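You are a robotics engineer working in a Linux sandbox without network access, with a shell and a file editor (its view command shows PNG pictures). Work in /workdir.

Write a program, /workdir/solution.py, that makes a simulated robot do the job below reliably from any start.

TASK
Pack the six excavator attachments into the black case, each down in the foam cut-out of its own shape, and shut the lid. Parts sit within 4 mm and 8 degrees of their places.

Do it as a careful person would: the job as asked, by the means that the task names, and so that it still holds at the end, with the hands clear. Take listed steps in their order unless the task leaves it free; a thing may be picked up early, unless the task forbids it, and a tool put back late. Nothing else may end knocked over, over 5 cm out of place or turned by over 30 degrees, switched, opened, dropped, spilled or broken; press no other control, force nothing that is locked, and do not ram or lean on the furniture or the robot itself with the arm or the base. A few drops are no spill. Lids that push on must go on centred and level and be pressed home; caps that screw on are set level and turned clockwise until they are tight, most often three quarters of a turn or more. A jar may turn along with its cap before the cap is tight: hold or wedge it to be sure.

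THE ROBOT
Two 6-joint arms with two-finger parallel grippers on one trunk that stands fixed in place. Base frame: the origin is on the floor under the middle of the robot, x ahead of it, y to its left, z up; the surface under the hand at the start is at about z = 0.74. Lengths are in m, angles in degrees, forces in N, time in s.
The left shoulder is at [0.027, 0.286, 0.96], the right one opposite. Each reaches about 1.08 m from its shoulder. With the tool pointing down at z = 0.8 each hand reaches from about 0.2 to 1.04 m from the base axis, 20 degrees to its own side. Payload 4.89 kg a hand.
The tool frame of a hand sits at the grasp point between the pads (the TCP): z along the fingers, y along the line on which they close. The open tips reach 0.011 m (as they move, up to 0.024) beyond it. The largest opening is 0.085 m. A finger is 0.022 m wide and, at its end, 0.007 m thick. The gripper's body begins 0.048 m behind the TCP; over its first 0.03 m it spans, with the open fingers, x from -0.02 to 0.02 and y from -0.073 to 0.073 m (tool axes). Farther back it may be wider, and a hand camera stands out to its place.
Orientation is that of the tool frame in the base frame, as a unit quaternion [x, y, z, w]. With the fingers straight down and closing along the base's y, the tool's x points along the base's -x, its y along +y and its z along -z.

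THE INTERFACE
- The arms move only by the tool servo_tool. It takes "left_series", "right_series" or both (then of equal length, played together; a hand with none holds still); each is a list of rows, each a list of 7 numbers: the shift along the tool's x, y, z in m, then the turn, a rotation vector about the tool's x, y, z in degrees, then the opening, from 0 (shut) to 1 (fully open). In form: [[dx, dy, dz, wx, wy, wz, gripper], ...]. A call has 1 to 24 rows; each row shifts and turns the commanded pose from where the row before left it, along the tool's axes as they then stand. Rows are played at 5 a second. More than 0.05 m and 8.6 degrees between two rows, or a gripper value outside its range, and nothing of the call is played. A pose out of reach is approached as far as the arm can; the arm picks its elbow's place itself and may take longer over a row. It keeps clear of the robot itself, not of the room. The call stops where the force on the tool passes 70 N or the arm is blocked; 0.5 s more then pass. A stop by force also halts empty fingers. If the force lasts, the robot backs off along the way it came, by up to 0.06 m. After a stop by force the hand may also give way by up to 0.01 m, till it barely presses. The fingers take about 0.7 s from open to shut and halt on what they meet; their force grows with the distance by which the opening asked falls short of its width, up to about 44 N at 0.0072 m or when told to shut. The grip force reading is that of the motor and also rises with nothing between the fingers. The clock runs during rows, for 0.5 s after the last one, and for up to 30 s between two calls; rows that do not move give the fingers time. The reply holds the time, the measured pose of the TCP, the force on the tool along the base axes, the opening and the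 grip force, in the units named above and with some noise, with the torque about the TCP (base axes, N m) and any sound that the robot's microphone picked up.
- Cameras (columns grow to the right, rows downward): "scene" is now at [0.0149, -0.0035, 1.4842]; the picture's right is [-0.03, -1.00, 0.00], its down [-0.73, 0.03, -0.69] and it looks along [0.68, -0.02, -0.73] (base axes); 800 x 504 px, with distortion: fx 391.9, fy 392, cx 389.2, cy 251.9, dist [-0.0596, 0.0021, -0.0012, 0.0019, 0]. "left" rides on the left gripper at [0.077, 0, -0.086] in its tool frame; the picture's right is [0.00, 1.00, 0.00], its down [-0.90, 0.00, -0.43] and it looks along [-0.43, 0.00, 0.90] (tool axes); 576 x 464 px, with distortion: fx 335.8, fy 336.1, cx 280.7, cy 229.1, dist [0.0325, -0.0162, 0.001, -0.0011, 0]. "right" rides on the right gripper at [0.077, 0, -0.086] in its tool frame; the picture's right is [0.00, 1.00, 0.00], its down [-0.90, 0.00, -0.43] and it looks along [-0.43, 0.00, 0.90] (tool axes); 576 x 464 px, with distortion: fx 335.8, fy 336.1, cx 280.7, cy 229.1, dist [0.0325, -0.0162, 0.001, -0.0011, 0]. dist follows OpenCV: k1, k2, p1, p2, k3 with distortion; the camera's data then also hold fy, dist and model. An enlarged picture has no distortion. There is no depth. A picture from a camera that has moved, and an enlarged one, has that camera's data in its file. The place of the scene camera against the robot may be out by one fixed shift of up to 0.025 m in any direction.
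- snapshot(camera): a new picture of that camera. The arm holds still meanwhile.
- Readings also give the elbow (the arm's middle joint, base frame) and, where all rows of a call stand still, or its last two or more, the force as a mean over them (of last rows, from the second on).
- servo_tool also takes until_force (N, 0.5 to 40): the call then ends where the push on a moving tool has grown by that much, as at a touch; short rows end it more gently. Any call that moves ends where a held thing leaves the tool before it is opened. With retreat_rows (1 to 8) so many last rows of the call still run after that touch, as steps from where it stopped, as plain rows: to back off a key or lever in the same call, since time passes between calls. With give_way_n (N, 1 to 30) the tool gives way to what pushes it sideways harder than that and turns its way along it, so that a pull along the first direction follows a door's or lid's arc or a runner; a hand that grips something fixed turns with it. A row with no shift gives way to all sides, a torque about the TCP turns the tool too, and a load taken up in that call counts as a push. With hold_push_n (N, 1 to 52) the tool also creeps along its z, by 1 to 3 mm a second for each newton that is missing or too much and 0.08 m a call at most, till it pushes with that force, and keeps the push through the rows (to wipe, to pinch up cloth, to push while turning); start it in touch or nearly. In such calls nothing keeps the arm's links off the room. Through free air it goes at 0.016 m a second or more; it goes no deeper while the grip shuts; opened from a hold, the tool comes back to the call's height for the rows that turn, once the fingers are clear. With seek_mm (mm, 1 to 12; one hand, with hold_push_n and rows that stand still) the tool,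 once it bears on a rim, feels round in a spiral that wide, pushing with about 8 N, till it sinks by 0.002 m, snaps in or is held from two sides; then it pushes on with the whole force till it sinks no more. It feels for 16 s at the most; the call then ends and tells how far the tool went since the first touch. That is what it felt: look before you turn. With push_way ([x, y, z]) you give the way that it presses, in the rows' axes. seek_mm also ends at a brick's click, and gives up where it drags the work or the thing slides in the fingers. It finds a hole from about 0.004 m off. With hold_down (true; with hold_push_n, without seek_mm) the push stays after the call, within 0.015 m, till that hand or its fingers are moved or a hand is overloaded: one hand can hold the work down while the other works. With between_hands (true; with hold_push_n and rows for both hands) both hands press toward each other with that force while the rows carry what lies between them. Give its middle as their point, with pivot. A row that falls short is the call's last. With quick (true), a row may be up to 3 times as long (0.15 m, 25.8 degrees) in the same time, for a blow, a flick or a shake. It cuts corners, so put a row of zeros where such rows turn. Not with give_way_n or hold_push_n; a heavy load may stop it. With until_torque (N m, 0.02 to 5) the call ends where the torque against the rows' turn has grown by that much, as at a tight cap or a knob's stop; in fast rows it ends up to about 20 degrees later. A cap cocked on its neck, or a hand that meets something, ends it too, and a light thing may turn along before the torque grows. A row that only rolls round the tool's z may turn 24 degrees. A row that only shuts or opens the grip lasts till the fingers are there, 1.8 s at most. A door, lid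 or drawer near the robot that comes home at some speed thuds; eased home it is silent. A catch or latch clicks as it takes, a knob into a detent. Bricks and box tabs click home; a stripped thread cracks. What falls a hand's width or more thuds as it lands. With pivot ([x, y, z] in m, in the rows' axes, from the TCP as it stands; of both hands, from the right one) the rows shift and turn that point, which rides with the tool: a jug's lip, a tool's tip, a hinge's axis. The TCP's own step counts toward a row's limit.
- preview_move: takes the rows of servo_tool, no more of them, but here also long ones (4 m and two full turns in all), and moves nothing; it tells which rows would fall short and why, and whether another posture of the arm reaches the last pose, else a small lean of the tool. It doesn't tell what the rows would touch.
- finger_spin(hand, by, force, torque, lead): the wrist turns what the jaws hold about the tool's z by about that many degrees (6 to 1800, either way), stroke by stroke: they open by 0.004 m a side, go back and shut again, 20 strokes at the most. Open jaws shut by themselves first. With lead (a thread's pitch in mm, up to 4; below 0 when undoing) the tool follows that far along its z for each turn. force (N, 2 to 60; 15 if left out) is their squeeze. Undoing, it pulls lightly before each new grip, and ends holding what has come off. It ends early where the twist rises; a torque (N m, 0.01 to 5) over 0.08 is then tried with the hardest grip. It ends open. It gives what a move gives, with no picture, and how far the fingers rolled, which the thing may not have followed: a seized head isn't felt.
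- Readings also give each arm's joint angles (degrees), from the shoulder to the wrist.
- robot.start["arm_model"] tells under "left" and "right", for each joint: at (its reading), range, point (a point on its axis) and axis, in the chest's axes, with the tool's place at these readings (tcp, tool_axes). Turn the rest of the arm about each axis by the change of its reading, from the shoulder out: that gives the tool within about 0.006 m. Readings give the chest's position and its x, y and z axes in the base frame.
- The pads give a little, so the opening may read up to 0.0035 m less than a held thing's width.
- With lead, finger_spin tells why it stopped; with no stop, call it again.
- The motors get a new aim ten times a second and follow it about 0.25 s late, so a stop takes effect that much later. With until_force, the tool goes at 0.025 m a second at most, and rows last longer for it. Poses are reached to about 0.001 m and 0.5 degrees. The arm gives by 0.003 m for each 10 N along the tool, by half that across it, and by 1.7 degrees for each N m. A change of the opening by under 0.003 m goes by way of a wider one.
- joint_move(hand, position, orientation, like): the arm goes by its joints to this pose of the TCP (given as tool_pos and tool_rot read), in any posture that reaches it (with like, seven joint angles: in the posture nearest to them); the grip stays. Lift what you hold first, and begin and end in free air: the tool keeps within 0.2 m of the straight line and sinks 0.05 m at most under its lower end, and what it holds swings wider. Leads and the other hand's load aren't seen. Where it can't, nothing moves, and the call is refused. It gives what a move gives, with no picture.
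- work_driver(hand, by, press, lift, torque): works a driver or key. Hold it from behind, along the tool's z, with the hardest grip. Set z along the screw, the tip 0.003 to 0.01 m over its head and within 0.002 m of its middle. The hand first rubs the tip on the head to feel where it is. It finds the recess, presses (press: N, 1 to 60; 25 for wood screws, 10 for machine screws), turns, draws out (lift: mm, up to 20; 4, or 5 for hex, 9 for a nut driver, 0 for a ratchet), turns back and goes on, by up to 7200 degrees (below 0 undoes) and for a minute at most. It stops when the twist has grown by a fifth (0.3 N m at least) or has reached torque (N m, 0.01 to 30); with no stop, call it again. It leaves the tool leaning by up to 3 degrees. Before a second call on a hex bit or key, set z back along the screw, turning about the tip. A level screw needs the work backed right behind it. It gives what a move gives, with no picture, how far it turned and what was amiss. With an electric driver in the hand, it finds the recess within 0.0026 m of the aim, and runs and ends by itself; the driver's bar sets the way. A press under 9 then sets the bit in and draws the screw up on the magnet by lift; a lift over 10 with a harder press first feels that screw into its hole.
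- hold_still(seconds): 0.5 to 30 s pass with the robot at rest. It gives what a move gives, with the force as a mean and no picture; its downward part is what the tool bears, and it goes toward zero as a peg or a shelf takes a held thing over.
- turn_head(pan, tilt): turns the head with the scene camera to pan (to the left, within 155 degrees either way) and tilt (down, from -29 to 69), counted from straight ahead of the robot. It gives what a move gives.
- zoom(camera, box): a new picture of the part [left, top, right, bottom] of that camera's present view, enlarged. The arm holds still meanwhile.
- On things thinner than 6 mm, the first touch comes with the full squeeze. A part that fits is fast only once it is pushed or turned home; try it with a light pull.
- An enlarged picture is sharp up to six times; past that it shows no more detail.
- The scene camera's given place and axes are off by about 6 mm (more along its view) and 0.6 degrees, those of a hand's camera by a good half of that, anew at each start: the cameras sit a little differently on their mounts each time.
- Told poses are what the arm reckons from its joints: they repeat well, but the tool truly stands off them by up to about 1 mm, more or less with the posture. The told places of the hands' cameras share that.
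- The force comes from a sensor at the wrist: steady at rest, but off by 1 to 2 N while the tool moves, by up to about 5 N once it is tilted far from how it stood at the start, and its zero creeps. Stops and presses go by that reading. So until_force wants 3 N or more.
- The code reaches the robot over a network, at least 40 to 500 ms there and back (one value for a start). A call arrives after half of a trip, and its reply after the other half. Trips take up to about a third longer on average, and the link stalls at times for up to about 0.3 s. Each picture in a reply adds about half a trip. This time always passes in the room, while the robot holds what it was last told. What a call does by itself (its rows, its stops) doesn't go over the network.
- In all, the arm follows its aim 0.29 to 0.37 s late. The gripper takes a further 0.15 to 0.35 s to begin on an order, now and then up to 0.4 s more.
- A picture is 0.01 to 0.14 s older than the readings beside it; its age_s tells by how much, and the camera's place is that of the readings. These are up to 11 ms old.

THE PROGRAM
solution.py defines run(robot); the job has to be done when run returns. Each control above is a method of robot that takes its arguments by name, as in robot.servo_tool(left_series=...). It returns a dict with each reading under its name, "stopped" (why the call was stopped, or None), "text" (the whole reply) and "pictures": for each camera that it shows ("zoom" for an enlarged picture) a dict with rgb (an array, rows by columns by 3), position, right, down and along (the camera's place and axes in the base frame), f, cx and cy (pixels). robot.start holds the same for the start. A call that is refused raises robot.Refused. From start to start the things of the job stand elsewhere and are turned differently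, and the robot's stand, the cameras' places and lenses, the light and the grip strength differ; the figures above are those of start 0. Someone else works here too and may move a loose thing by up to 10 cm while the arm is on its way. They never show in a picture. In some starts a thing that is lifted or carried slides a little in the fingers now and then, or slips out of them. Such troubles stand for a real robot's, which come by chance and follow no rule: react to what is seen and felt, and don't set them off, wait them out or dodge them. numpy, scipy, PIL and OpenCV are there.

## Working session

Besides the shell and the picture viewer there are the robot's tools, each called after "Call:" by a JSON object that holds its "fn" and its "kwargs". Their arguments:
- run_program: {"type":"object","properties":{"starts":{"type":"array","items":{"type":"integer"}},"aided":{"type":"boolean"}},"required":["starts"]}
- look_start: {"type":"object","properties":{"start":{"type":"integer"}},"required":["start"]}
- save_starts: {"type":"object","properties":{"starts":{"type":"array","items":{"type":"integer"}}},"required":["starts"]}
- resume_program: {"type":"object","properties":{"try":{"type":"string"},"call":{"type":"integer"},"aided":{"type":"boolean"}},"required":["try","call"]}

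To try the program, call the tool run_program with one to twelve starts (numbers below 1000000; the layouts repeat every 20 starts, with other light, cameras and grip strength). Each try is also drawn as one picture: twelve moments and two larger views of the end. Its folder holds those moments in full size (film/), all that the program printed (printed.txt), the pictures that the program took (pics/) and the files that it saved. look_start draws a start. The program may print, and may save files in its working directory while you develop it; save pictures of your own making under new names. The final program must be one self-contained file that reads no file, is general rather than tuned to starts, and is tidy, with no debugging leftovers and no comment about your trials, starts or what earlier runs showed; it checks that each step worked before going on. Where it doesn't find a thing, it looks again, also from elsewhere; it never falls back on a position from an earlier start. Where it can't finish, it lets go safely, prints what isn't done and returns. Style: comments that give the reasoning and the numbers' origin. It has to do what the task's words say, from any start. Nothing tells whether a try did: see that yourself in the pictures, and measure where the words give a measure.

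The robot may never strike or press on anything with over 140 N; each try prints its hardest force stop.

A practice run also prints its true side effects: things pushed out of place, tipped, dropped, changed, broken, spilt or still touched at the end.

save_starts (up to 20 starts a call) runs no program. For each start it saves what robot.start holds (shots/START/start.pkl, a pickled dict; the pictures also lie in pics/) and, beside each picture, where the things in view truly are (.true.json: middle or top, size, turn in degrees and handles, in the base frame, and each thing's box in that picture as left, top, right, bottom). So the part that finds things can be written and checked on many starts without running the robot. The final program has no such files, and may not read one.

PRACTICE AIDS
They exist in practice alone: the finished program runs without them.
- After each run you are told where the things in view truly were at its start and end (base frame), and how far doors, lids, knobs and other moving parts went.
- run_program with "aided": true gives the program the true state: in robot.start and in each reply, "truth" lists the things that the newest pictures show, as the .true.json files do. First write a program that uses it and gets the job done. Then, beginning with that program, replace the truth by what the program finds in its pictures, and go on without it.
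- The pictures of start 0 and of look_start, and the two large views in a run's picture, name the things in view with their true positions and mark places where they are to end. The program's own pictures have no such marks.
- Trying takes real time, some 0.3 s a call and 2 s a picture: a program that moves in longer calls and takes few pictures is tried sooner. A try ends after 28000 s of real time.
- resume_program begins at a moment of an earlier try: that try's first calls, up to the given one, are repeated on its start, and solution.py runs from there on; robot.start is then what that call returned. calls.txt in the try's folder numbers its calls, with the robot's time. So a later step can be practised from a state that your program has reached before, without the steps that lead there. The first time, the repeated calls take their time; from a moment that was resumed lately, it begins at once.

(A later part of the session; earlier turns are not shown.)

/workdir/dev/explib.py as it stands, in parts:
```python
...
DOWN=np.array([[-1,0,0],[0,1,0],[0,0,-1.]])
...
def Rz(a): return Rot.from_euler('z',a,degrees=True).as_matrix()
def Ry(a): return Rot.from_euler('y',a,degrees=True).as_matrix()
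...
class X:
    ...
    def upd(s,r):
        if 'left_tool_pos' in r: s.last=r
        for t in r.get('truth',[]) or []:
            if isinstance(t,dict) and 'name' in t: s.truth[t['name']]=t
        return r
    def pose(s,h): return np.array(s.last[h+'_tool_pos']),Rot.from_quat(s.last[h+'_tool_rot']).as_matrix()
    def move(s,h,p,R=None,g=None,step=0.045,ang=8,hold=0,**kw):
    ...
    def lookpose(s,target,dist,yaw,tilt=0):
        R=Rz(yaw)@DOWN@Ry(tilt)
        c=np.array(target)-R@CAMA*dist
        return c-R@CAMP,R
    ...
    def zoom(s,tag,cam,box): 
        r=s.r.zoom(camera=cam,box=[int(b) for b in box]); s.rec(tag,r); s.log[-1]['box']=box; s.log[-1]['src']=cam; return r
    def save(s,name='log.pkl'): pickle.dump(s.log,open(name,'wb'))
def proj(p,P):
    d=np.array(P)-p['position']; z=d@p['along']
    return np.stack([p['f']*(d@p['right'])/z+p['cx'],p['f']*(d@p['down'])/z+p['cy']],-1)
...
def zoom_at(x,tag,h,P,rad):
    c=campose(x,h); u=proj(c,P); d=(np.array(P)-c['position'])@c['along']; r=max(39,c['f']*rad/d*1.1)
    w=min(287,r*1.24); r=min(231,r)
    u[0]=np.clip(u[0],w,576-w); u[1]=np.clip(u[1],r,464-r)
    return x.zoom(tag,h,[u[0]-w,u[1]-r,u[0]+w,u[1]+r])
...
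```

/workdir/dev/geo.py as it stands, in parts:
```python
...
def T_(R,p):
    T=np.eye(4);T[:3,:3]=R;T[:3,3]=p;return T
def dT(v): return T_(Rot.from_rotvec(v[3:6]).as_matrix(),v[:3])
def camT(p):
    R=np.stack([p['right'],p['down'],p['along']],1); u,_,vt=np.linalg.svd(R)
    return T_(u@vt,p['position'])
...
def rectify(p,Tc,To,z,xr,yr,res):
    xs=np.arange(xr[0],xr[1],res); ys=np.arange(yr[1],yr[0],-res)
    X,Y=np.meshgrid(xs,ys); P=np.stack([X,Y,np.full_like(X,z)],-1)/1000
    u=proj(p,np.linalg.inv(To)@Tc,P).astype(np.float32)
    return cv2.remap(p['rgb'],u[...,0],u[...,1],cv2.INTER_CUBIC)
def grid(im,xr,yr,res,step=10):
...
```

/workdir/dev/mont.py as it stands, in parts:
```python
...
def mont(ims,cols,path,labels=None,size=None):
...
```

View /workdir/tmp/a.png

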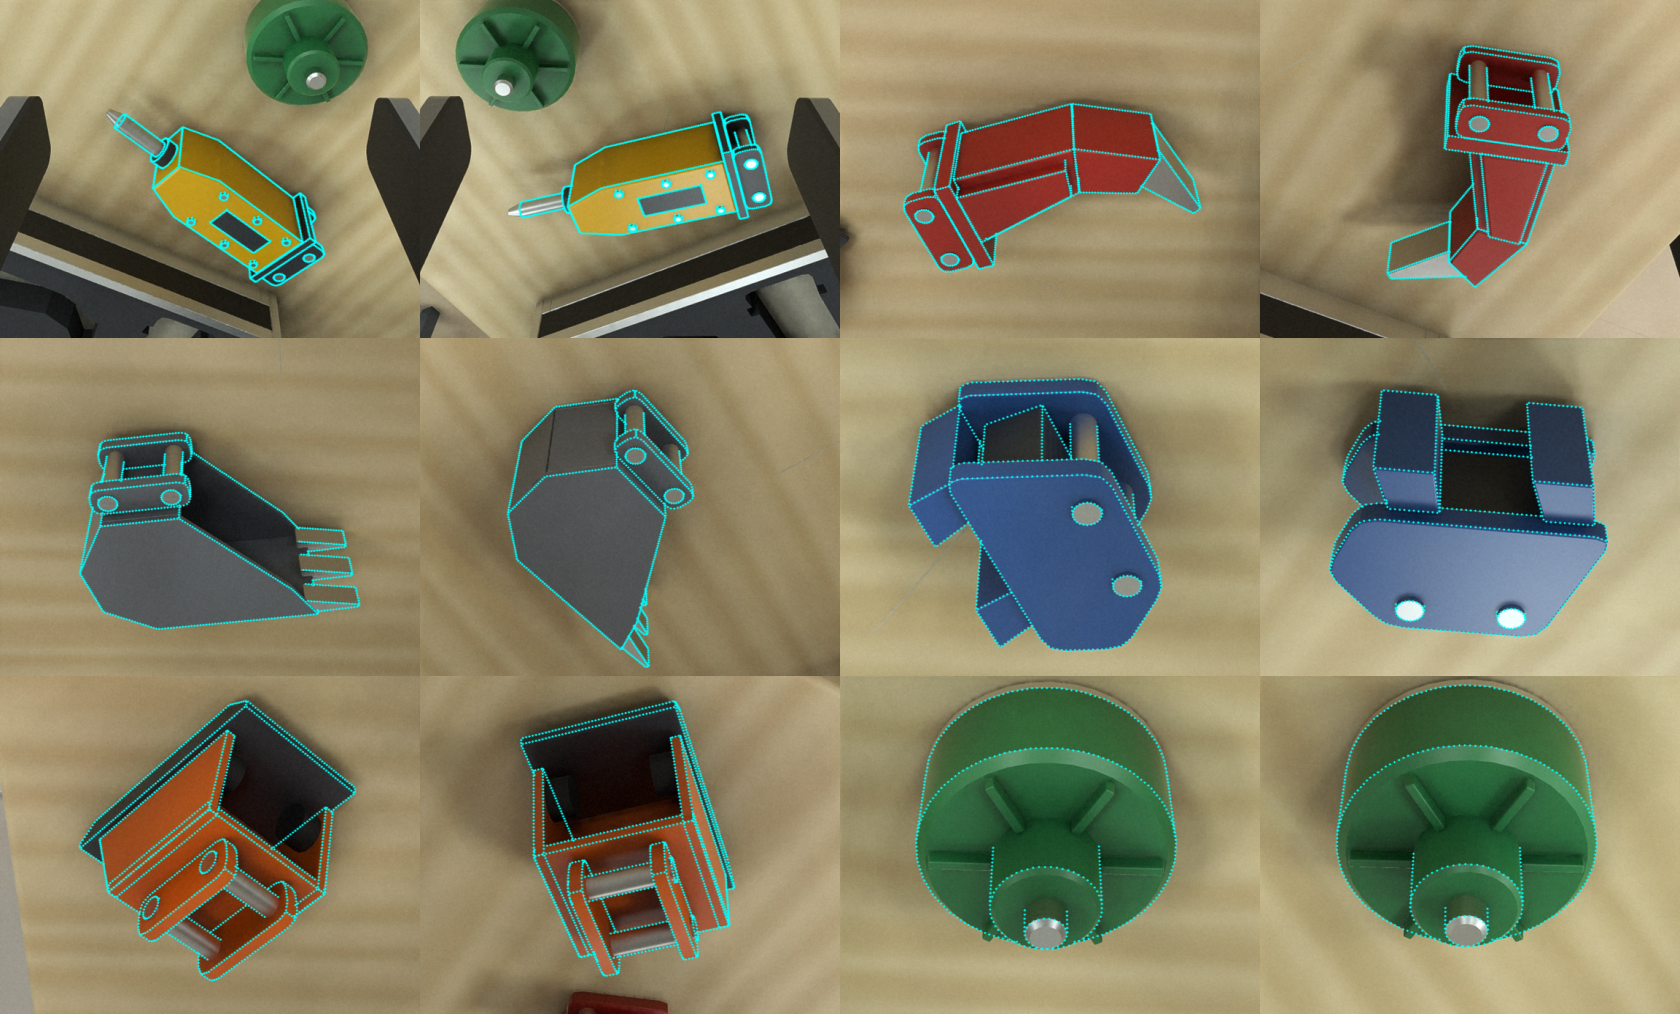

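```bash
cd /workdir; cat > dev/e3.py <<'EOF'
def run(robot):
    x=X(robot)
    for h in('left','right'):
        p,R=x.pose(h); x.move(h,[p[0],p[1],1.08])
    x.move('right',[0.5,-0.5,1.1])
    sc=robot.start['pictures']['scene']
    P=np.array([0.5,0.1,1.12]); ray=P+[0.04,0,0.07]-sc['position']; ray/=np.linalg.norm(ray)
    y=np.cross([0,0,1],ray); y/=np.linalg.norm(y); R=np.stack([-ray,y,np.cross(-ray,y)],1)
    u=proj(sc,P-R[:,2]*0.09)
    box=[u[0]-110,max(0,u[1]-85),u[0]+110,max(0,u[1]-85)+170]
    for g in(1,0.6,0.35,0):
        x.move('left',P,R,g=g,hold=5); x.zoom('grip','scene',box); x.zoom('own','left',[0,0,576,464])
    x.move('left',P,R@Rz(90),g=0.4,hold=5); x.zoom('grip','scene',box)
    x.move('left',[0.5,0.35,1.1],DOWN,g=1)
    # lid
    H=np.array([0.86,-0.11,0.98])
    for yaw,tilt,d in[(0,0,0.22),(80,0,0.22),(0,25,0.25)]:
        p,R=x.lookpose(H,d,yaw,tilt); x.move('right',p,R,hold=1); zoom_at(x,'lid','right',H,0.06);zoom_at(x,'lid','right',H,0.2)
    x.move('right',[0.75,-0.5,1.1],Rz(80)@DOWN)
    p,R=x.lookpose([0.84,-0.26,0.87],0.32,88,-35); x.move('right',p,R,hold=1); zoom_at(x,'lid','right',[0.84,-0.26,0.87],0.15)
    x.move('right',[0.75,-0.5,1.1],DOWN,g=0)
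    # push the lid from behind
    piv=np.array([0.807,-0.109,0.772])
    x.move('right',[0.915,-0.2,1.1],DOWN@Ry(-10))
    x.move('right',[0.915,-0.2,0.975],DOWN@Ry(-10))
    for xx in np.arange(0.90,0.72,-0.015):
        r=x.move('right',[xx,-0.2,0.975],step=0.005,hold=4)
        r=x.upd(robot.snapshot(camera='scene')); print('   lid',x.truth['attachment case lid']['now'],x.truth['attachment case']['centre'])
        if x.truth['attachment case lid']['now']<40: break
    x.move('right',[xx,-0.2,1.1]);x.move('right',[0.6,-0.45,1.1],DOWN)
    print(robot.hold_still(seconds=3)['text'])
    x.zoom('end','scene',[320,130,490,320]); print(x.truth['attachment case lid'])
    x.save()
EOF
cat dev/explib.py dev/e3.py > solution.py
```

```text
(no output)
```

Call:
{"fn": "run_program", "kwargs": {"starts": [6], "aided": true}}

```text
start 6: the program ran to its end; ended at 68 s after 55 calls; force stops 0; side effects: none; picture: runs/004_start6/film.png
truly, at the start (base frame, m): attachment case middle [0.699, -0.108, 0.756], turned -90.0 degrees; breaker attachment middle [0.71, 0.116, 0.756], turned 167.0 degrees; trench bucket middle [0.886, -0.372, 0.757], turned 97.0 degrees; ripper attachment middle [0.639, -0.36, 0.756], turned 109.0 degrees; plate compactor middle [0.689, -0.484, 0.763], turned 136.0 degrees; lifting magnet middle [0.705, 0.21, 0.762], turned 28.0 degrees; quick coupler middle [0.669, 0.346, 0.756], turned 24.0 degrees; attachment case lid middle [0.854, -0.11, 0.874], turned to 100.0 degrees (shut 0.0, open 100.0)
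truly, at the end (base frame, m): attachment case middle [0.699, -0.108, 0.756], turned -90.0 degrees; breaker attachment middle [0.71, 0.116, 0.756], turned 167.0 degrees; trench bucket middle [0.886, -0.372, 0.757], turned 97.0 degrees; ripper attachment middle [0.639, -0.36, 0.756], turned 109.0 degrees; plate compactor middle [0.689, -0.484, 0.763], turned 136.0 degrees; lifting magnet middle [0.705, 0.21, 0.762], turned 28.0 degrees; quick coupler middle [0.669, 0.346, 0.756], turned 24.0 degrees; blue elbow middle [0.615, 0.514, 0.766], turned -90.0 degrees; relief valve middle [0.62, 0.556, 0.767], turned -90.0 degrees; cross screwdriver middle [0.81, 0.514, 0.841], turned -90.0 degrees; pressure gauge middle [0.62, 0.602, 0.766], turned -90.0 degrees; fitting block middle [0.62, 0.58, 0.751], turned -90.0 degrees; electric cross screwdriver middle [0.809, 0.598, 0.899], turned -90.0 degrees
truly, parts that move: attachment case lid turns from 0 (shut) to 100 (open) degrees: 100 at the start, -0 to 100 on the way, -0 at the end
0.4 0. ] 0.0 t 46.3 q [6.3, 45.4, 0.0, 53.7, 109.0, 91.0, 6.4] F [0.6, -0.7, 0.7] op 0.0 16.4 []
   lid 93.7 [0.699, -0.108, 0.756]
move right [ 0.855 -0.2    0.975] err [-0.3 -0.4 -0.3] 0.0 t 48.8 q [6.4, 42.9, 0.0, 58.1, 110.9, 91.0, 6.4] F [0.7, -0.3, 0.9] op 0.0 16.6 []
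   lid 89.4 [0.699, -0.108, 0.756]
move right [ 0.84  -0.2    0.975] err [ 0.1 -0.2  0. ] 0.0 t 51.1 q [6.5, 40.8, 0.0, 61.8, 112.5, 91.1, 6.6] F [0.3, -0.2, 0.7] op 0.0 16.8 []
   lid 85.4 [0.699, -0.108, 0.756]
move right [ 0.825 -0.2    0.975] err [-0.1 -0.1  0.7] 0.0 t 53.6 q [6.7, 38.6, 0.0, 65.4, 113.8, 91.1, 6.7] F [0.3, -0.7, 2.9] op 0.0 13.6 []
   lid 81.3 [0.699, -0.108, 0.756]
move right [ 0.81  -0.2    0.975] err [ 0.2 -0.3 -1. ] 0.0 t 55.9 q [6.8, 36.6, 0.0, 69.0, 115.5, 91.1, 6.8] F [-0.9, -0.4, 0.4] op 0.0 17.3 []
   lid 76.7 [0.699, -0.108, 0.756]
move right [ 0.795 -0.2    0.975] err [0.  0.9 0.1] 0.0 t 58.4 q [7.0, 34.6, 0.0, 72.2, 116.7, 91.2, 7.0] F [-0.2, -0.2, 0.8] op 0.0 16.5 []
   lid 72.0 [0.699, -0.108, 0.756]
move right [ 0.78  -0.2    0.975] err [ 0.2 -0.6  0.3] 0.0 t 60.9 q [7.1, 32.6, 0.0, 75.5, 117.9, 91.2, 7.1] F [-0.2, -0.5, -0.2] op 0.0 16.7 []
   lid 35.7 [0.699, -0.108, 0.756]
move right [ 0.78 -0.2   1.1 ] err [-0.4  0.7 -0.6] 0.0 t 62.4 q [7.2, 29.5, 0.0, 61.8, 101.2, 91.2, 7.2] F [-0.4, 0.0, -0.8] op 0.0 16.5 []
move right [ 0.6  -0.45  1.1 ] err [0.5 0.4 1.4] 0.38 t 64.6 q [-17.5, 4.5, 0.0, 91.4, 96.2, 89.8, -17.6] F [-0.3, -0.6, 0.3] op 0.0 17.0 []
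t: 68.2
left_tool_pos: [0.501, 0.35, 1.1001]
left_tool_rot: [0.002, 1.0, 0.001, -0.002]
left_ft_force: [0.1, -0.6, -0.4]
left_mean force: [-0.04, -0.46, -0.21]
left_moment: [0.09, 0.01, 0.0]
left_opening: 0.0848
left_grip_force: 0.1
left_joint angles: [-8.4, -8.6, 0.0, 104.1, 95.3, 90.2, -8.6]
left_elbow: [-0.0019, 0.4039, 1.3802]
right_tool_pos: [0.6006, -0.4496, 1.1014]
right_tool_rot: [-0.001, 1.0, 0.0, 0.001]
right_ft_force: [0.0, -0.1, 0.5]
right_mean force: [0.11, -0.31, 0.31]
right_moment: [0.02, 0.01, -0.01]
right_opening: 0.0
right_grip_force: 17.5
right_joint angles: [-17.5, 4.6, 0.0, 91.3, 96.1, 90.0, -17.5]
right_elbow: [0.0949, -0.424, 1.384]
chest position: [-0.0, -0.0002, 0.9599]
chest axes: [[1.0, 0.0, 0.0], [0.0, 1.0, 0.0], [0.0, 0.0, 1.0]]
head pan, tilt: [-5.3, 44.4]
{'name': 'attachment case lid', 'centre': [0.698, -0.108, 0.801], 'handles': [[0.586, -0.108, 0.782]], 'moves': 'turns', 'axis': [0.01, 1.0, 0.0], 'pivot': [0.807, -0.109, 0.772], 'now': -0.0, 'shut_open': [0.0, 100.0]}
```

```bash
cd /workdir; grep -i "sound\|thud\|lid" runs/004_start6/printed.txt | head -20 | cut -c1-100; python3 -c "
import pickle,sys; sys.path.insert(0,'dev')
from geo import *; from mont import *
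L=pickle.load(open('runs/004_start6/log.pkl','rb'))
print([(i,l['tag']) for i,l in enumerate(L)])
ims=[]
for i in (0,2,4,6,8):
    l=L[i]; r=l['read']; T=T_(Rot.from_quat(r['left_tool_rot']).as_matrix(),r['left_tool_pos'])
    T=T@T_(np.array([[0,0,-1],[1,0,0],[0,-1,0.]]) if i<8 else np.array([[1,0,0],[0,0,1],[0,-1,0.]]),[0,0,0])
    im=rectify(l['pic'],camT(l['pic']),T,0,(-100,110),(-40,240),0.5); im=np.clip(255*(im/255.)**0.5,0,255).astype(np.uint8)
    ims.append(grid(im,(-100,110),(-40,240),0.5,20)); print(r['left_opening'])
mont([ims[k] for k in (0,2,3,4)],4,'tmp/a.png')
mont([L[i]['pic']['rgb'] for i in (9,11,12,13,15,16)],3,'tmp/b.png',size=(520,418))
"
```

```text
   lid 100.0 [0.699, -0.108, 0.756]
   lid 98.1 [0.699, -0.108, 0.756]
   lid 93.7 [0.699, -0.108, 0.756]
   lid 89.4 [0.699, -0.108, 0.756]
   lid 85.4 [0.699, -0.108, 0.756]
   lid 81.3 [0.699, -0.108, 0.756]
   lid 76.7 [0.699, -0.108, 0.756]
   lid 72.0 [0.699, -0.108, 0.756]
   lid 35.7 [0.699, -0.108, 0.756]
{'name': 'attachment case lid', 'centre': [0.698, -0.108, 0.801], 'handles': [[0.586, -0.108, 0.782]
[(0, 'grip'), (1, 'own'), (2, 'grip'), (3, 'own'), (4, 'grip'), (5, 'own'), (6, 'grip'), (7, 'own'), (8, 'grip'), (9, 'lid'), (10, 'lid'), (11, 'lid'), (12, 'lid'), (13, 'lid'), (14, 'lid'), (15, 'lid'), (16, 'end')]
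0.0851
0.0512
0.0304
0.0
0.034
```

View /workdir/tmp/a.png

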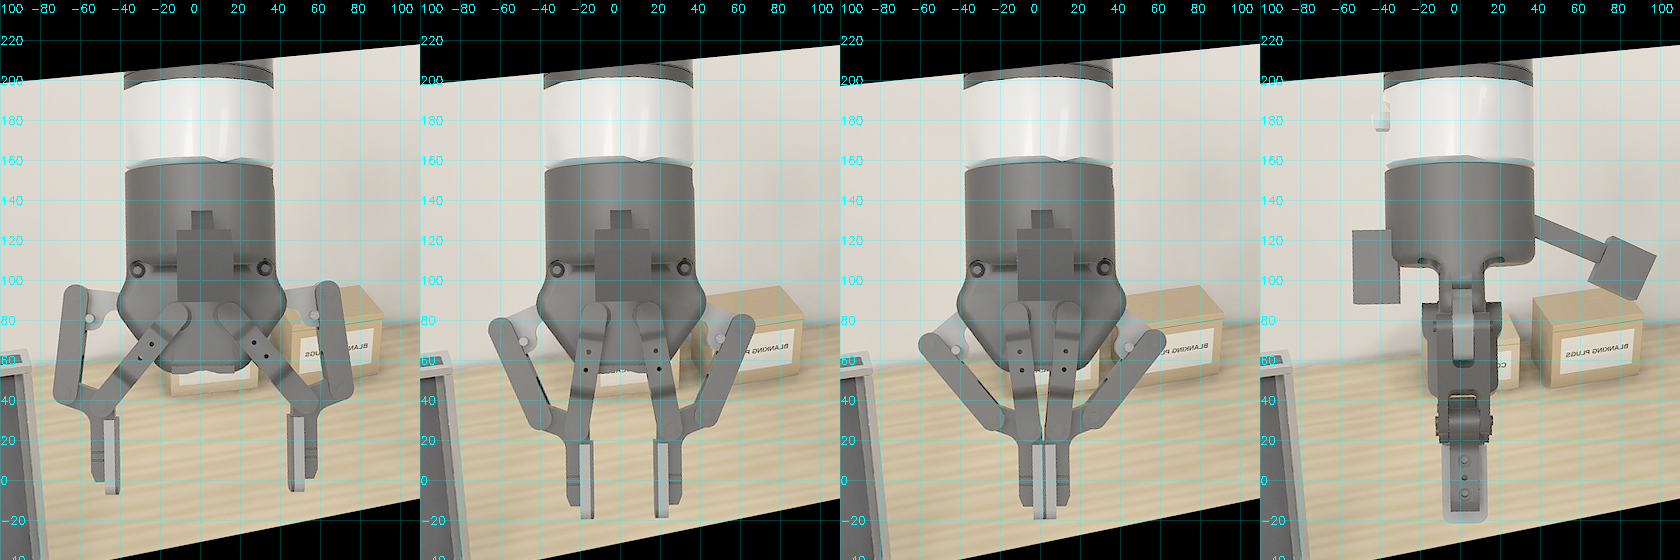

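View /workdir/tmp/b.png

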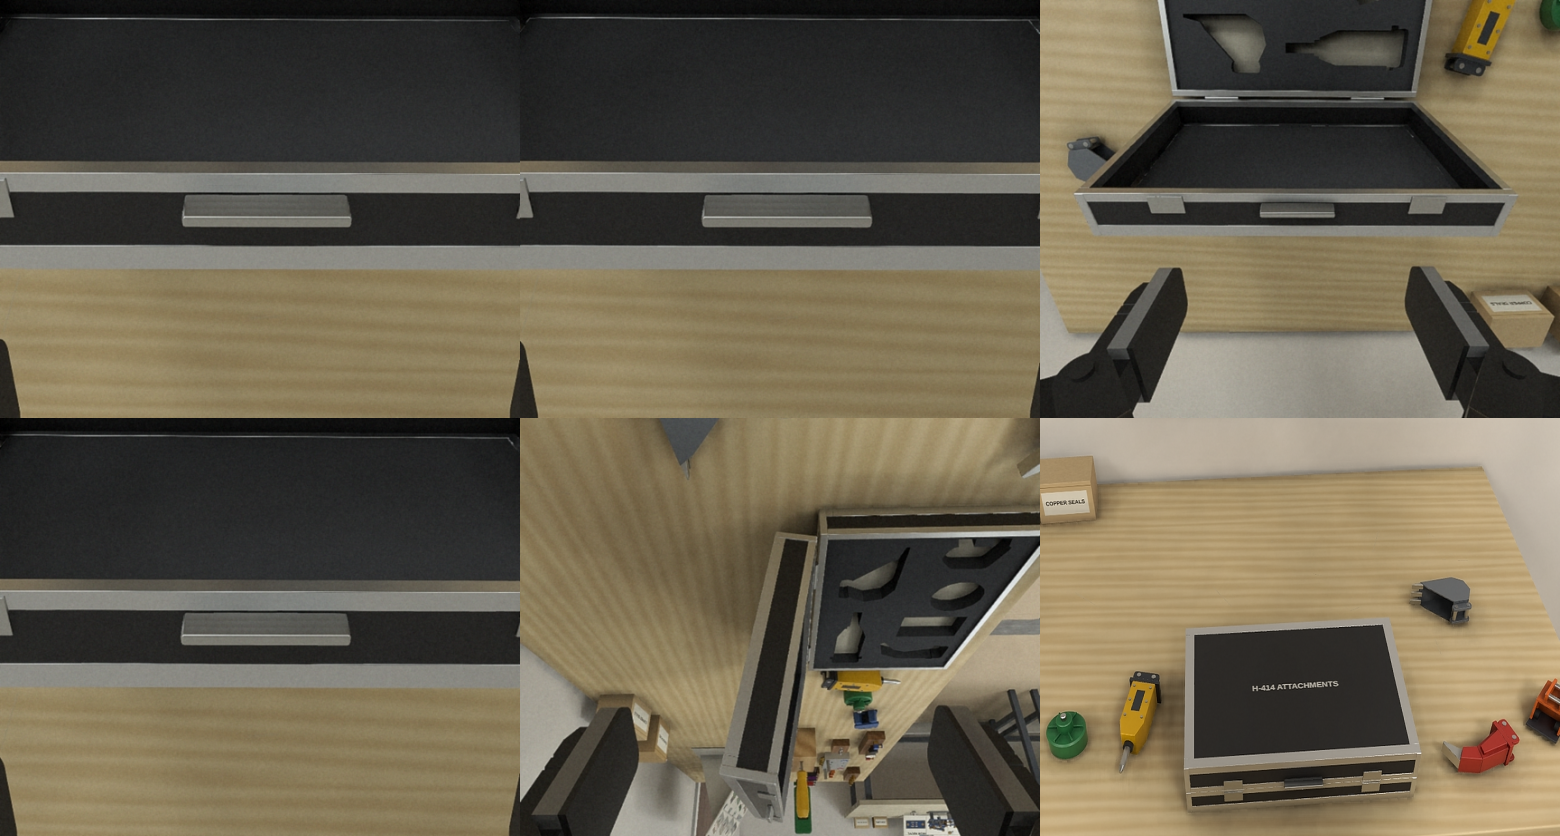

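```bash
cd /workdir; grep -n "move right" runs/004_start6/printed.txt | sed -n 3,8p | cut -c1-170; cat > dev/l1.py <<'EOF'
import sys,json; sys.path.insert(0,'dev')
from fit import *; from mont import *
L=pickle.load(open('runs/004_start6/log.pkl','rb'))
S=json.load(open('dev/case.json')); U=np.array([1e-3]*3+[np.pi/180]*3)
he=np.array(S['he']['right']); Tc=T_(Rz(-90),[0.699,-0.108,0.74])@dT(np.array(S['cp'])*U)
a=np.radians(100); r=np.array([0,-np.cos(a),np.sin(a)]); h=np.array([0,np.sin(a),np.cos(a)])
H=np.array([0,.108,.032])
def cam(l): return camT(l['pic'])@dT(he*U)
def g(im): return np.clip(255*(im/255.)**0.7,0,255).astype(np.uint8)
T1=Tc@T_(np.stack([[1,0,0],h,-r*-1],1)*[1,1,1],H)
print(np.linalg.det(T1[:3,:3]), (np.linalg.inv(T1)@cam(L[9]))[:3,3],(np.linalg.inv(T1)@cam(L[15]))[:3,3])
i1=grid(g(rectify(L[9]['pic'],cam(L[9]),T1,213.5,(-50,50),(-15,45),0.125)),(-50,50),(-15,45),0.125,5)
i2=grid(g(rectify(L[10]['pic'],cam(L[10]),T1,213.5,(60,160),(-15,45),0.125)),(60,160),(-15,45),0.125,5)
T2=Tc@T_(np.stack([r,h,[1,0,0]],1),H)
i3=grid(g(rectify(L[15]['pic'],cam(L[15]),T2,150.5,(-20,240),(-30,50),0.1625)),(-20,240),(-30,50),0.1625,10)
i4=grid(g(rectify(L[15]['pic'],cam(L[15]),T2,25,(170,270),(-15,45),0.125)),(170,270),(-15,45),0.125,5)
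cv2.imwrite('tmp/a.png',np.vstack([np.hstack([i1,i2]),i3[:,:1600],np.hstack([i4,i4*0])])[:,:,::-1])
EOF
python3 dev/l1.py
```

```text
10:move right [ 0.8424 -0.11    1.0926] err [-2.1 -0.8 -1.8] 0.38 t 24.5 q [12.4, 62.3, 0.0, 1.2, 63.8, 90.0, 12.3] F [-0.5, -0.1, 0.4] op 0.0851 0.0 []
11:move right [ 0.8569 -0.1274  1.0926] err [-16.5  16.2  -1.4] 79.89 t 25.7 q [12.4, 62.3, 0.0, 1.2, 63.8, 90.0, 12.3] F [-0.2, 0.0, 0.3] op 0.0851 0.2 []
12:move right [ 0.8913 -0.11    1.1195] err [-51.5  -1.1 -28.3] 25.34 t 26.9 q [12.4, 61.9, 0.0, 2.0, 64.2, 90.0, 12.3] F [-0.2, -0.4, 0.2] op 0.0851 0.0 []
13:move right [ 0.75 -0.5   1.1 ] err [-0.9 -0.1 -1.5] 0.39 t 30.1 q [-17.8, 26.6, 0.0, 63.3, 89.5, 89.9, -97.7] F [-0.5, -0.3, -0.2] op 0.0851 0.3 []
14:move right [ 0.8342 -0.4259  1.0014] err [0.3 0.  0.3] 0.46 t 32.0 q [-20.5, 42.1, 0.0, 55.8, 85.6, 57.2, -112.4] F [0.8, -2.7, 0.3] op 0.0851 0.2 []
15:move right [ 0.75 -0.5   1.1 ] err [-0.1 -0.4  0. ] 0.36 t 35.3 q [-17.9, 26.6, 0.0, 63.1, 89.5, 89.7, -17.9] F [-0.6, -0.1, 0.3] op 0.0 16.9 []
0.9999999999999997 [ 0.00407559 -0.11276469  0.38711487] [ 0.42675454 -0.0164318   0.25425392]
```

View /workdir/tmp/a.png

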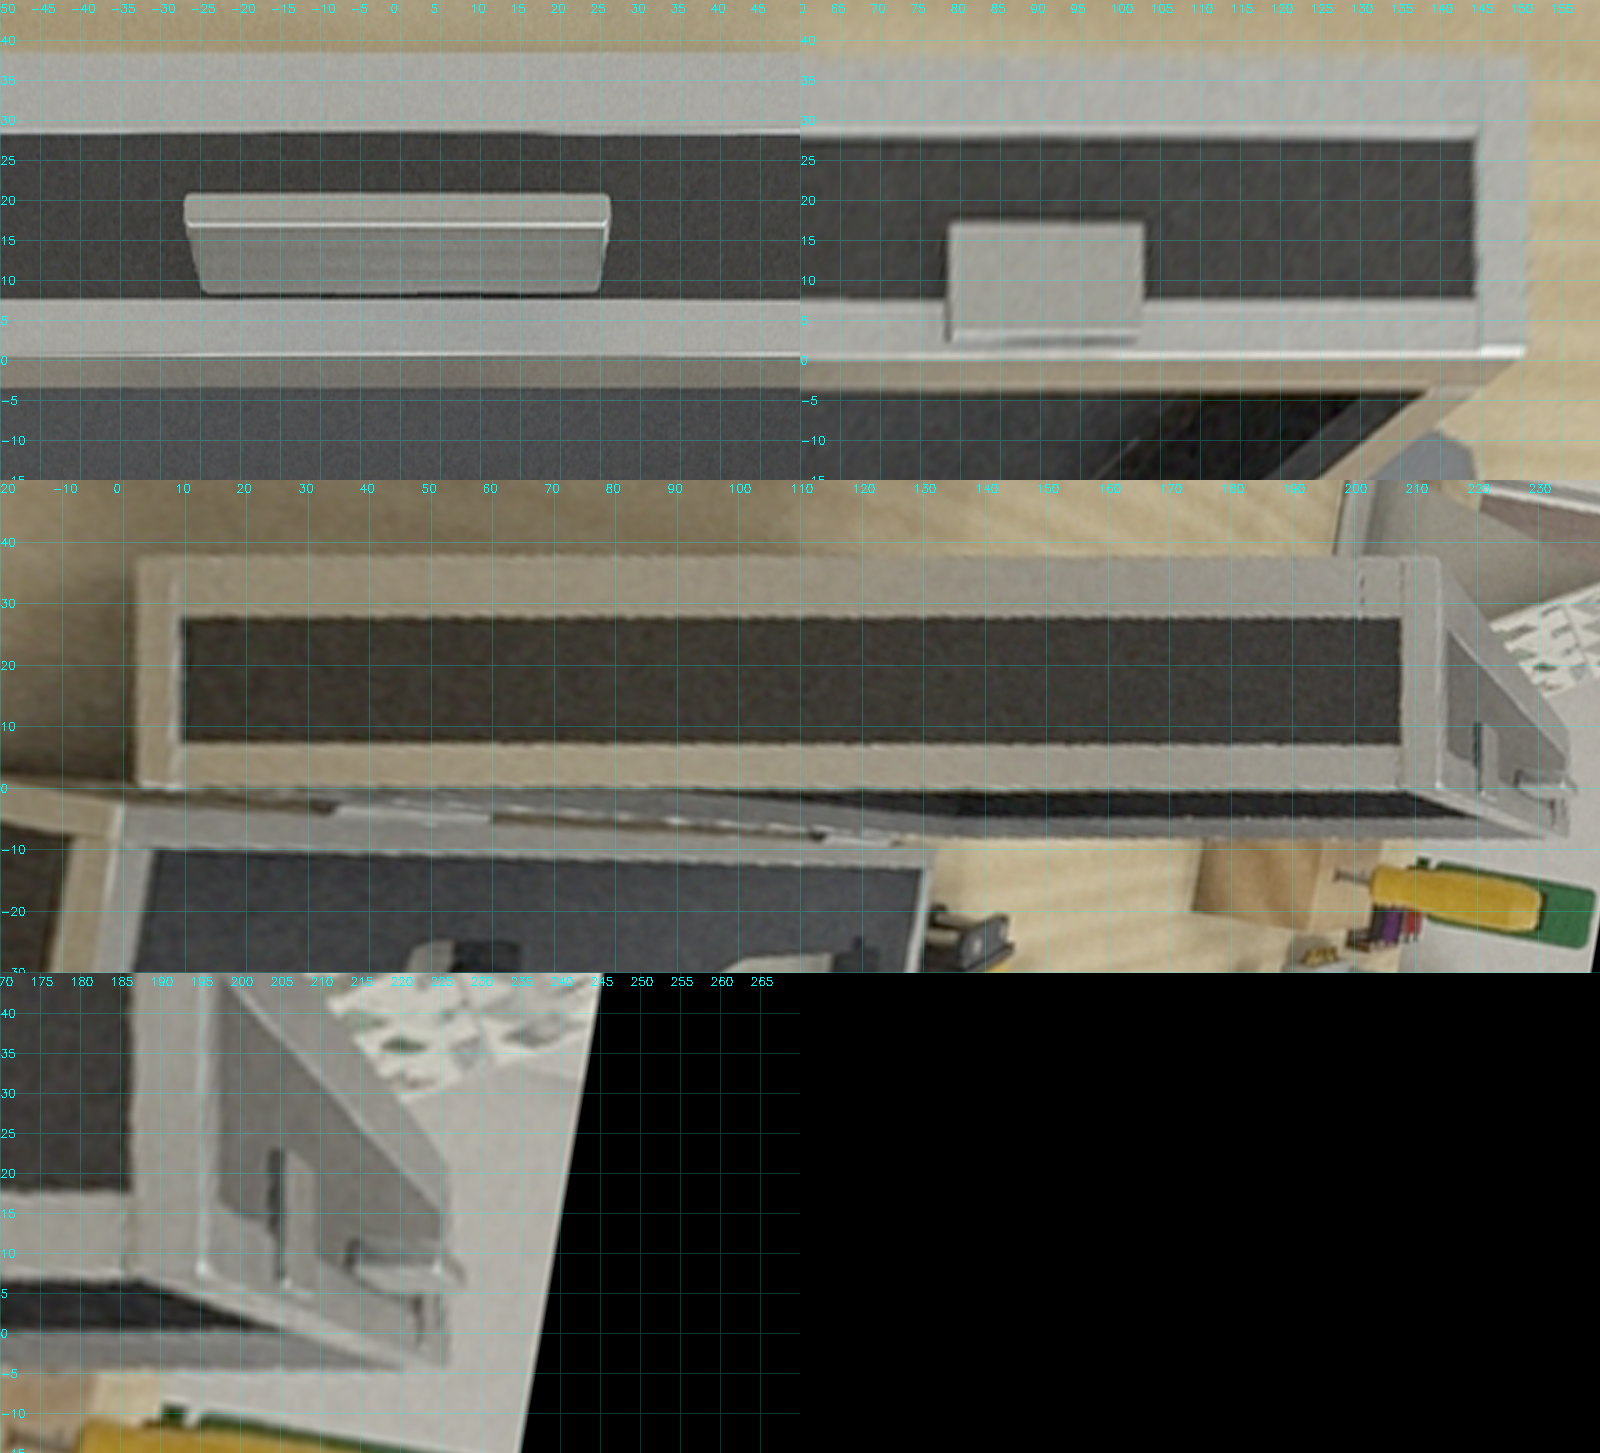

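```bash
cd /workdir; grep -n "stopped" runs/004_start6/printed.txt | cut -c1-250; mkdir -p src; cat > src/10_geometry.py <<'EOF'
import itertools
from collections import namedtuple

import cv2
import numpy as np
from scipy.spatial.transform import Rotation

MM = 0.001
HANDS = ("left", "right")
TABLE_Z = 0.74  # from the job's description; the case's measured foot refines it


# ------------------------------------------------------------------ frames

def frame(R=None, p=(0, 0, 0)):
    T = np.eye(4)
    T[:3, 3] = p
    if R is not None:
        T[:3, :3] = R
    return T


def shift(x=0.0, y=0.0, z=0.0):
    return frame(p=(x, y, z))


def turn(axis, degrees):
    return frame(Rotation.from_euler(axis, degrees, degrees=True).as_matrix())


def flat(x, y, z, yaw):
    return shift(x, y, z) @ turn("z", yaw)


def twist(v):
    """The frame for six small numbers: a shift in m and a rotation vector in rad."""
    return frame(Rotation.from_rotvec(v[3:]).as_matrix(), v[:3])


def inv(T):
    return frame(T[:3, :3].T, -T[:3, :3].T @ T[:3, 3])


def carry(T, points):
    return np.asarray(points) @ T[:3, :3].T + T[:3, 3]


def unit(v):
    return v / np.maximum(np.linalg.norm(v, axis=-1, keepdims=True), 1e-12)


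def yaw_of(T):
    return np.degrees(np.arctan2(T[1, 0], T[0, 0]))


def tilt_of(T):
    return np.degrees(np.arccos(np.clip(T[2, 2], -1, 1)))


def wrap(degrees):
    return (degrees + 180) % 360 - 180


def apart(A, B):
    """Distance (m) and angle (degrees) between two frames."""
    cosine = (np.trace(A[:3, :3].T @ B[:3, :3]) - 1) / 2
    return np.linalg.norm(A[:3, 3] - B[:3, 3]), np.degrees(np.arccos(np.clip(cosine, -1, 1)))


# ------------------------------------------------------------------ shapes
# All sizes of things are in mm. They were measured by fitting these outlines
# to enlarged hand-camera pictures taken from many sides; good to about 0.3 mm.

def ring(x, y, r, n=12, start=0.0):
    a = np.radians(start + np.arange(n) * 360 / n)
    return np.c_[x + r * np.cos(a), y + r * np.sin(a)]


def rect(x0, x1, y0, y1):
    return [(x0, y0), (x1, y0), (x1, y1), (x0, y1)]


def rounded(x0, x1, y0, y1, r=3.5):
    centres = [(x1 - r, y1 - r), (x0 + r, y1 - r), (x0 + r, y0 + r), (x1 - r, y0 + r)]
    return np.vstack([ring(x, y, r, 8, 90 * k)[:3] for k, (x, y) in enumerate(centres)])


def anticlockwise(outline):
    p = np.array(outline, float)
    q = np.roll(p, -1, 0)
    return p if (p[:, 0] * q[:, 1] - p[:, 1] * q[:, 0]).sum() > 0 else p[::-1]


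def within(outline, points):
    a, b = outline, np.roll(outline, -1, 0)
    x, y = points[:, :1], points[:, 1:2]
    cross = a[:, 0] + (b[:, 0] - a[:, 0]) * (y - a[:, 1]) / (b[:, 1] - a[:, 1] + 1e-12)
    return (((a[:, 1] > y) != (b[:, 1] > y)) & (x < cross)).sum(1) % 2 == 1


def along_edges(A, B, step):
    """Points every step along the edges A-B: their edge numbers, places and directions."""
    counts = np.maximum(1, np.round(np.linalg.norm(B - A, axis=1) / step).astype(int))
    edge = np.repeat(np.arange(len(A)), counts)
    t = np.concatenate([(np.arange(n) + 0.5) / n for n in counts])
    return edge, A[edge] + (B - A)[edge] * t[:, None], unit(B - A)[edge]


class Prism:
    """A convex outline drawn out along an axis. Painted ones bear the part's own colour."""

    def __init__(self, axis, lo, hi, outline, painted=True):
        p = anticlockwise(outline)
        n = len(p)
        d = np.roll(p, -1, 0) - p
        order = {"z": [0, 1, 2], "y": [0, 2, 1], "x": [2, 0, 1]}[axis]
        heights = np.repeat(sorted((lo, hi)), n)
        self.painted = painted
        self.corners = np.c_[np.r_[p, p], heights][:, order] * MM
        sides = unit(np.c_[d[:, 1], -d[:, 0], np.zeros(n)])
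        self.normals = np.r_[sides, [[0, 0, -1], [0, 0, 1]]][:, order]
        self.offsets = (self.normals @ self.corners.T).max(1)
        i, j = np.arange(n), (np.arange(n) + 1) % n
        # Each edge: its two corners and the two faces that meet in it.
        self.edges = np.r_[np.c_[i, j, i, 0 * i + n], np.c_[i + n, j + n, i, 0 * i + n + 1], np.c_[j, j + n, i, j]]

    def hides(self, points, eye, grow):
        room = self.offsets + grow - points @ self.normals.T
        rate = (eye - points) @ self.normals.T
        t = room / np.where(np.abs(rate) < 1e-12, 1e-12, rate)
        return np.where(rate < -1e-12, t, 0).max(1) < np.where(rate >= -1e-12, t, 1).min(1)


class Shape:
    """A thing made of prisms, with points along its edges for fitting it to pictures."""

    def __init__(self, prisms, step=1.2 * MM):
        self.prisms = prisms
        self.corners = np.vstack([p.corners for p in prisms])
        A, B = (np.vstack([p.corners[p.edges[:, k]] for p in prisms]) for k in (0, 1))
        edge, self.points, self.ways = along_edges(A, B, step)
        self.faces = [np.vstack([p.normals[p.edges[:, k]] for p in prisms])[edge] for k in (2, 3)]
        self.sharp = (self.faces[0] * self.faces[1]).sum(1) < 0.75  # facets of round things make no edge

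    def hides(self, points, eye, grow):
        hidden = np.zeros(len(points), bool)
        for prism in self.prisms:
            hidden |= prism.hides(points, eye, grow)
        return hidden

    def edges(self, eye):
        """The edges seen from eye: points, directions, weights, and the sign of their contrast (0: any)."""
        a, b = (((eye - self.points) * face).sum(1) > 0 for face in self.faces)
        i = np.flatnonzero((a != b) | (a & b & self.sharp))
        i = i[~self.hides(self.points[i], eye, -0.3 * MM)]
        # Outlines show more surely than creases between two faces of one colour.
        return self.points[i], self.ways[i], np.where((a != b)[i], 1.0, 0.5), np.zeros(len(i))


def mirrored(half):
    return half + [(-x, z) for x, z in half[::-1]]


def bracket(middle, inner, outer, cheek, pins, painted=True):
    """Two cheeks, one over the other, with steel pins through them."""
    return ([Prism("z", middle + s * inner, middle + s * outer, cheek, painted) for s in (1, -1)]
            + [Prism("z", middle - outer - 1, middle + outer + 1, ring(x, y, 3.05), False) for x, y in pins])


BREAKER = Shape(
    bracket(16, 10.2, 13.7, rounded(-70.1, -56.9, -18.7, 18.7), [(-64.3, 11), (-64.3, -11)], False)
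    + [Prism("z", 0.3, 31.7, rect(-56.9, -52.3, -21.9, 21.9), False),
       Prism("z", 1, 31, [(-52.3, 16.8), (9.4, 16.8), (29.6, 9.6), (29.6, -9.6), (9.4, -16.8), (-52.3, -16.8)]),
       Prism("x", 29.6, 35.7, ring(0, 16, 6.9), False),
       Prism("x", 35.7, 61.7, ring(0, 16, 4.1), False),
       Prism("y", -1, 1, [(61.7, 12), (70, 15), (70, 17), (61.7, 20)], False),
       Prism("z", 30, 32, rect(-38.4, -6.3, -6.1, 6.1), False)]
    + [Prism("z", 30, 32.8, ring(x, y, 2.1, 6), False) for x in (-44.3, -22.4, 1.6) for y in (12, -12)])

RIPPER = Shape(
    bracket(16.2, 12.1, 15.7, rounded(-47, -34, -12.9, 22.7), [(-41.1, 15.9), (-41.1, -6.1)])
    + [Prism("z", 0.4, 32, rect(-34, -28.3, -14.9, 24.6)),
       Prism("z", 4.9, 27.5, [(-28.3, -7.1), (9.7, 3), (14.1, 21.8), (-28.3, 22.8)]),
       Prism("z", 4.9, 27.5, [(9.7, 3), (28.1, -4.1), (39.6, 7.7), (14.1, 21.8)]),
       Prism("z", 0.6, 31.8, [(-28.3, -3.3), (7.9, 6.5), (9.7, 17.9), (-28.3, 18.9)]),
       Prism("z", 9.4, 23, [(28.1, -4.1), (43.7, -24.9), (46.5, -23.2), (39.6, 7.7)], False)])

BUCKET = Shape(
    bracket(17, 8, 11.8, rounded(-36.5, -5.1, 19.1, 28.8, 3), [(-30.8, 24), (-10.8, 24)])
    + [Prism("z", 0.2, 33.8, [(-43.9, 0.1), (-39.9, -18.5), (-23.2, -29.2), (31.1, -29.2), (23.4, -16.4),
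                              (-8.9, 19.1), (-33.6, 19.1)])]
    + [Prism("z", z - 3.4, z + 3.4, [(25.9, -29.3), (45, -28.7), (45, -27.7), (25.9, -23.2)], False)
       for z in (4.5, 17, 29.5)])

COUPLER = Shape(
    bracket(15.8, 10.7, 15.3,
            [(-25.9, -10), (19.7, -10), (23, -9), (25, -6.6), (28.2, 1.7), (28.7, 5.4), (27.4, 8.4), (19, 17.5),
             (15.8, 20), (12.2, 20.9), (-14.1, 20.9), (-17.5, 19.9), (-19.5, 17), (-28.6, -6.5), (-28.5, -9)],
            [(-11.1, 14), (10.9, 14)])
    + [Prism("z", 3.6, 28, [(-25.9, -10), (-23.9, -20.8), (-11.2, -20.8), (-15.1, -10)]),
       Prism("z", 3.6, 28, [(6.9, -10), (9, -20.8), (21.6, -20.8), (17.8, -10)]),
       Prism("z", 5.1, 26.5, rect(-19.5, 18.3, -6.6, 7.6), False)])

COMPACTOR = Shape(
    [Prism("y", -22.9, 22.9, mirrored([(29.9, 0.3), (36.8, 5.3), (36.1, 7.2)]), False),
     Prism("z", 31.4, 34.2, rect(-19.9, 19.9, -21.8, 21.8))]
    + [prism for s in (1, -1) for prism in (
        Prism("y", s * 18.9, s * 21.8, mirrored([(27.5, 9.1), (19.9, 34.2)])),
        Prism("y", s * 9.1, s * 12.8, rounded(-16.8, 16.8, 34.2, 46.1)),
        Prism("y", -13.8, 13.8, ring(s * 11, 40.3, 3.05), False))])

MAGNET = Shape([Prism("z", 2.6, 21.7, ring(0, 0, 27, 32)), Prism("z", 0, 2.6, ring(0, 0, 26.5, 32), False),
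                Prism("z", 21, 36.8, ring(0, 0, 11.05, 20)), Prism("z", 36, 43, ring(0, 0, 4.05), False)])

# The case's frame: origin on the table under its middle, x along the hinge, y towards the hinge.
FLOOR, FOAM, RIM = 12.2, 27.9, 32.0  # heights of the cut-outs' floor, the foam's top and the rim
RIM_OUTSIDE, RIM_INSIDE = (150.5, 105.5), (143.4, 98.5)  # half lengths
CUT_OUTS = {name: anticlockwise(outline) * MM for name, outline in {
    "breaker": [(-131.5, 35.3), (-127.9, 31.9), (-118.7, 31.9), (-118.7, 28.6), (-110.5, 28.6), (-110.5, 33.6),
                (-49.8, 33.6), (-28.5, 41), (-28.5, 43.6), (-22.5, 43.6), (-22.5, 46.6), (11.5, 46.6),
                (11.5, 57.5), (-22.5, 57.5), (-22.5, 60.5), (-28.5, 60.5), (-28.5, 63.1), (-49.8, 70.5),
                (-110.5, 70.5), (-110.5, 75.5), (-118.7, 75.5), (-118.7, 72.2), (-127.9, 72.2), (-131.5, 68.8)],
    "bucket": [(33.9, 49), (38.7, 29), (56.2, 18.3), (126.5, 18.9), (126.5, 22.4), (108.6, 26.7), (103.9, 34.3),
               (74.3, 66.8), (76.2, 69.4), (76.3, 76.1), (72.9, 79.5), (45.3, 79.5), (41.9, 76.6), (41.8, 69.8),
               (43.8, 67.1)],
    "ripper": [(-119.2, -84), (-115.8, -87.4), (-83.9, -87.4), (-80.8, -84), (-80.8, -74.6), (-78.6, -74.6),
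               (-78.6, -65.5), (-86.9, -65.5), (-96.5, -29.1), (-89.9, -12), (-68.1, 4.7), (-71.5, 9.7),
               (-104, 2.3), (-118.5, -24.6), (-119.5, -65.5), (-121.5, -65.5), (-121.5, -74.6), (-119.2, -74.6)],
    "compactor": rect(-51.5, -2.5, -83.5, -6.5),
    "magnet": ring(40, -55, 29.05, 16, 11.25),
    "coupler": [(91.6, -61.4), (93.7, -66.8), (120, -77), (124.4, -76.9), (124.9, -74.4), (136.5, -72.1),
                (136.5, -56.2), (125.6, -59.4), (125.6, -41.3), (136.5, -39.1), (136.5, -23.1), (125.6, -26.8),
                (123.7, -21.4), (110.6, -16.4), (105.4, -17.5), (93.7, -28.4), (91.6, -33.4)]}.items()}
EOF
cat > dev/t1.py <<'EOF'
exec(open('src/10_geometry.py').read())
from scipy.optimize import minimize
def sd(poly,q):
    a=poly;b=np.roll(poly,-1,0);d=b-a;t=np.clip(((q[:,None]-a)*d).sum(2)/(d*d).sum(1),0,1)
    return np.linalg.norm(q[:,None]-a-t[...,None]*d,axis=2).min(1)*np.where(within(poly,q),1,-1)
for n,S,x0 in[('breaker',BREAKER,(-60,52,0)),('bucket',BUCKET,(79,49,0)),('ripper',RIPPER,(-95,-39,90)),('compactor',COMPACTOR,(-27,-45,90)),('magnet',MAGNET,(40,-55,0)),('coupler',COUPLER,(114,-47,90))]:
    def cl(x): return sd(CUT_OUTS[n],carry(flat(x[0]*MM,x[1]*MM,0,x[2]),S.points)[:,:2])/MM
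    r=minimize(lambda x:np.log(np.exp(-cl(x)*3).sum()),x0,method='Nelder-Mead')
    r2=minimize(lambda x:np.log(np.exp(-cl([*x,x0[2]])*3).sum()),x0[:2],method='Nelder-Mead')
    print(n,r.x.round(2),cl(r.x).min().round(2),r2.x.round(2),cl([*r2.x,x0[2]]).min().round(2),len(S.points),S.corners.min(0)/MM,S.corners.max(0)/MM)
EOF
python3 dev/t1.py
```

```text
breaker [-59.75  52.05   0.  ] 1.16 [-59.75  52.05] 1.16 2672 [-70.1 -21.9   0.3] [70.  21.9 32.8]
bucket [79.74 49.2   0.  ] 1.04 [79.74 49.2 ] 1.04 1714 [-43.9 -29.3   0.2] [45.  28.8 33.8]
ripper [-95.15 -38.78  90.07] 1.17 [-95.14 -38.78] 1.15 2316 [-47.  -24.9  -0.5] [46.5 24.6 32.9]
compactor [-27. -45.  90.] 1.6 [-27. -45.] 1.6 2220 [-36.8 -22.9   0.3] [36.8 22.9 46.1]
magnet [ 40. -55.   0.] 1.49 [ 40. -55.] 1.49 1588 [-27. -27.   0.] [27. 27. 43.]
coupler [114.11 -46.92  90.04] 1.35 [114.12 -46.9 ] 1.35 1884 [-28.6 -20.8  -0.5] [28.7 20.9 32.1]
```

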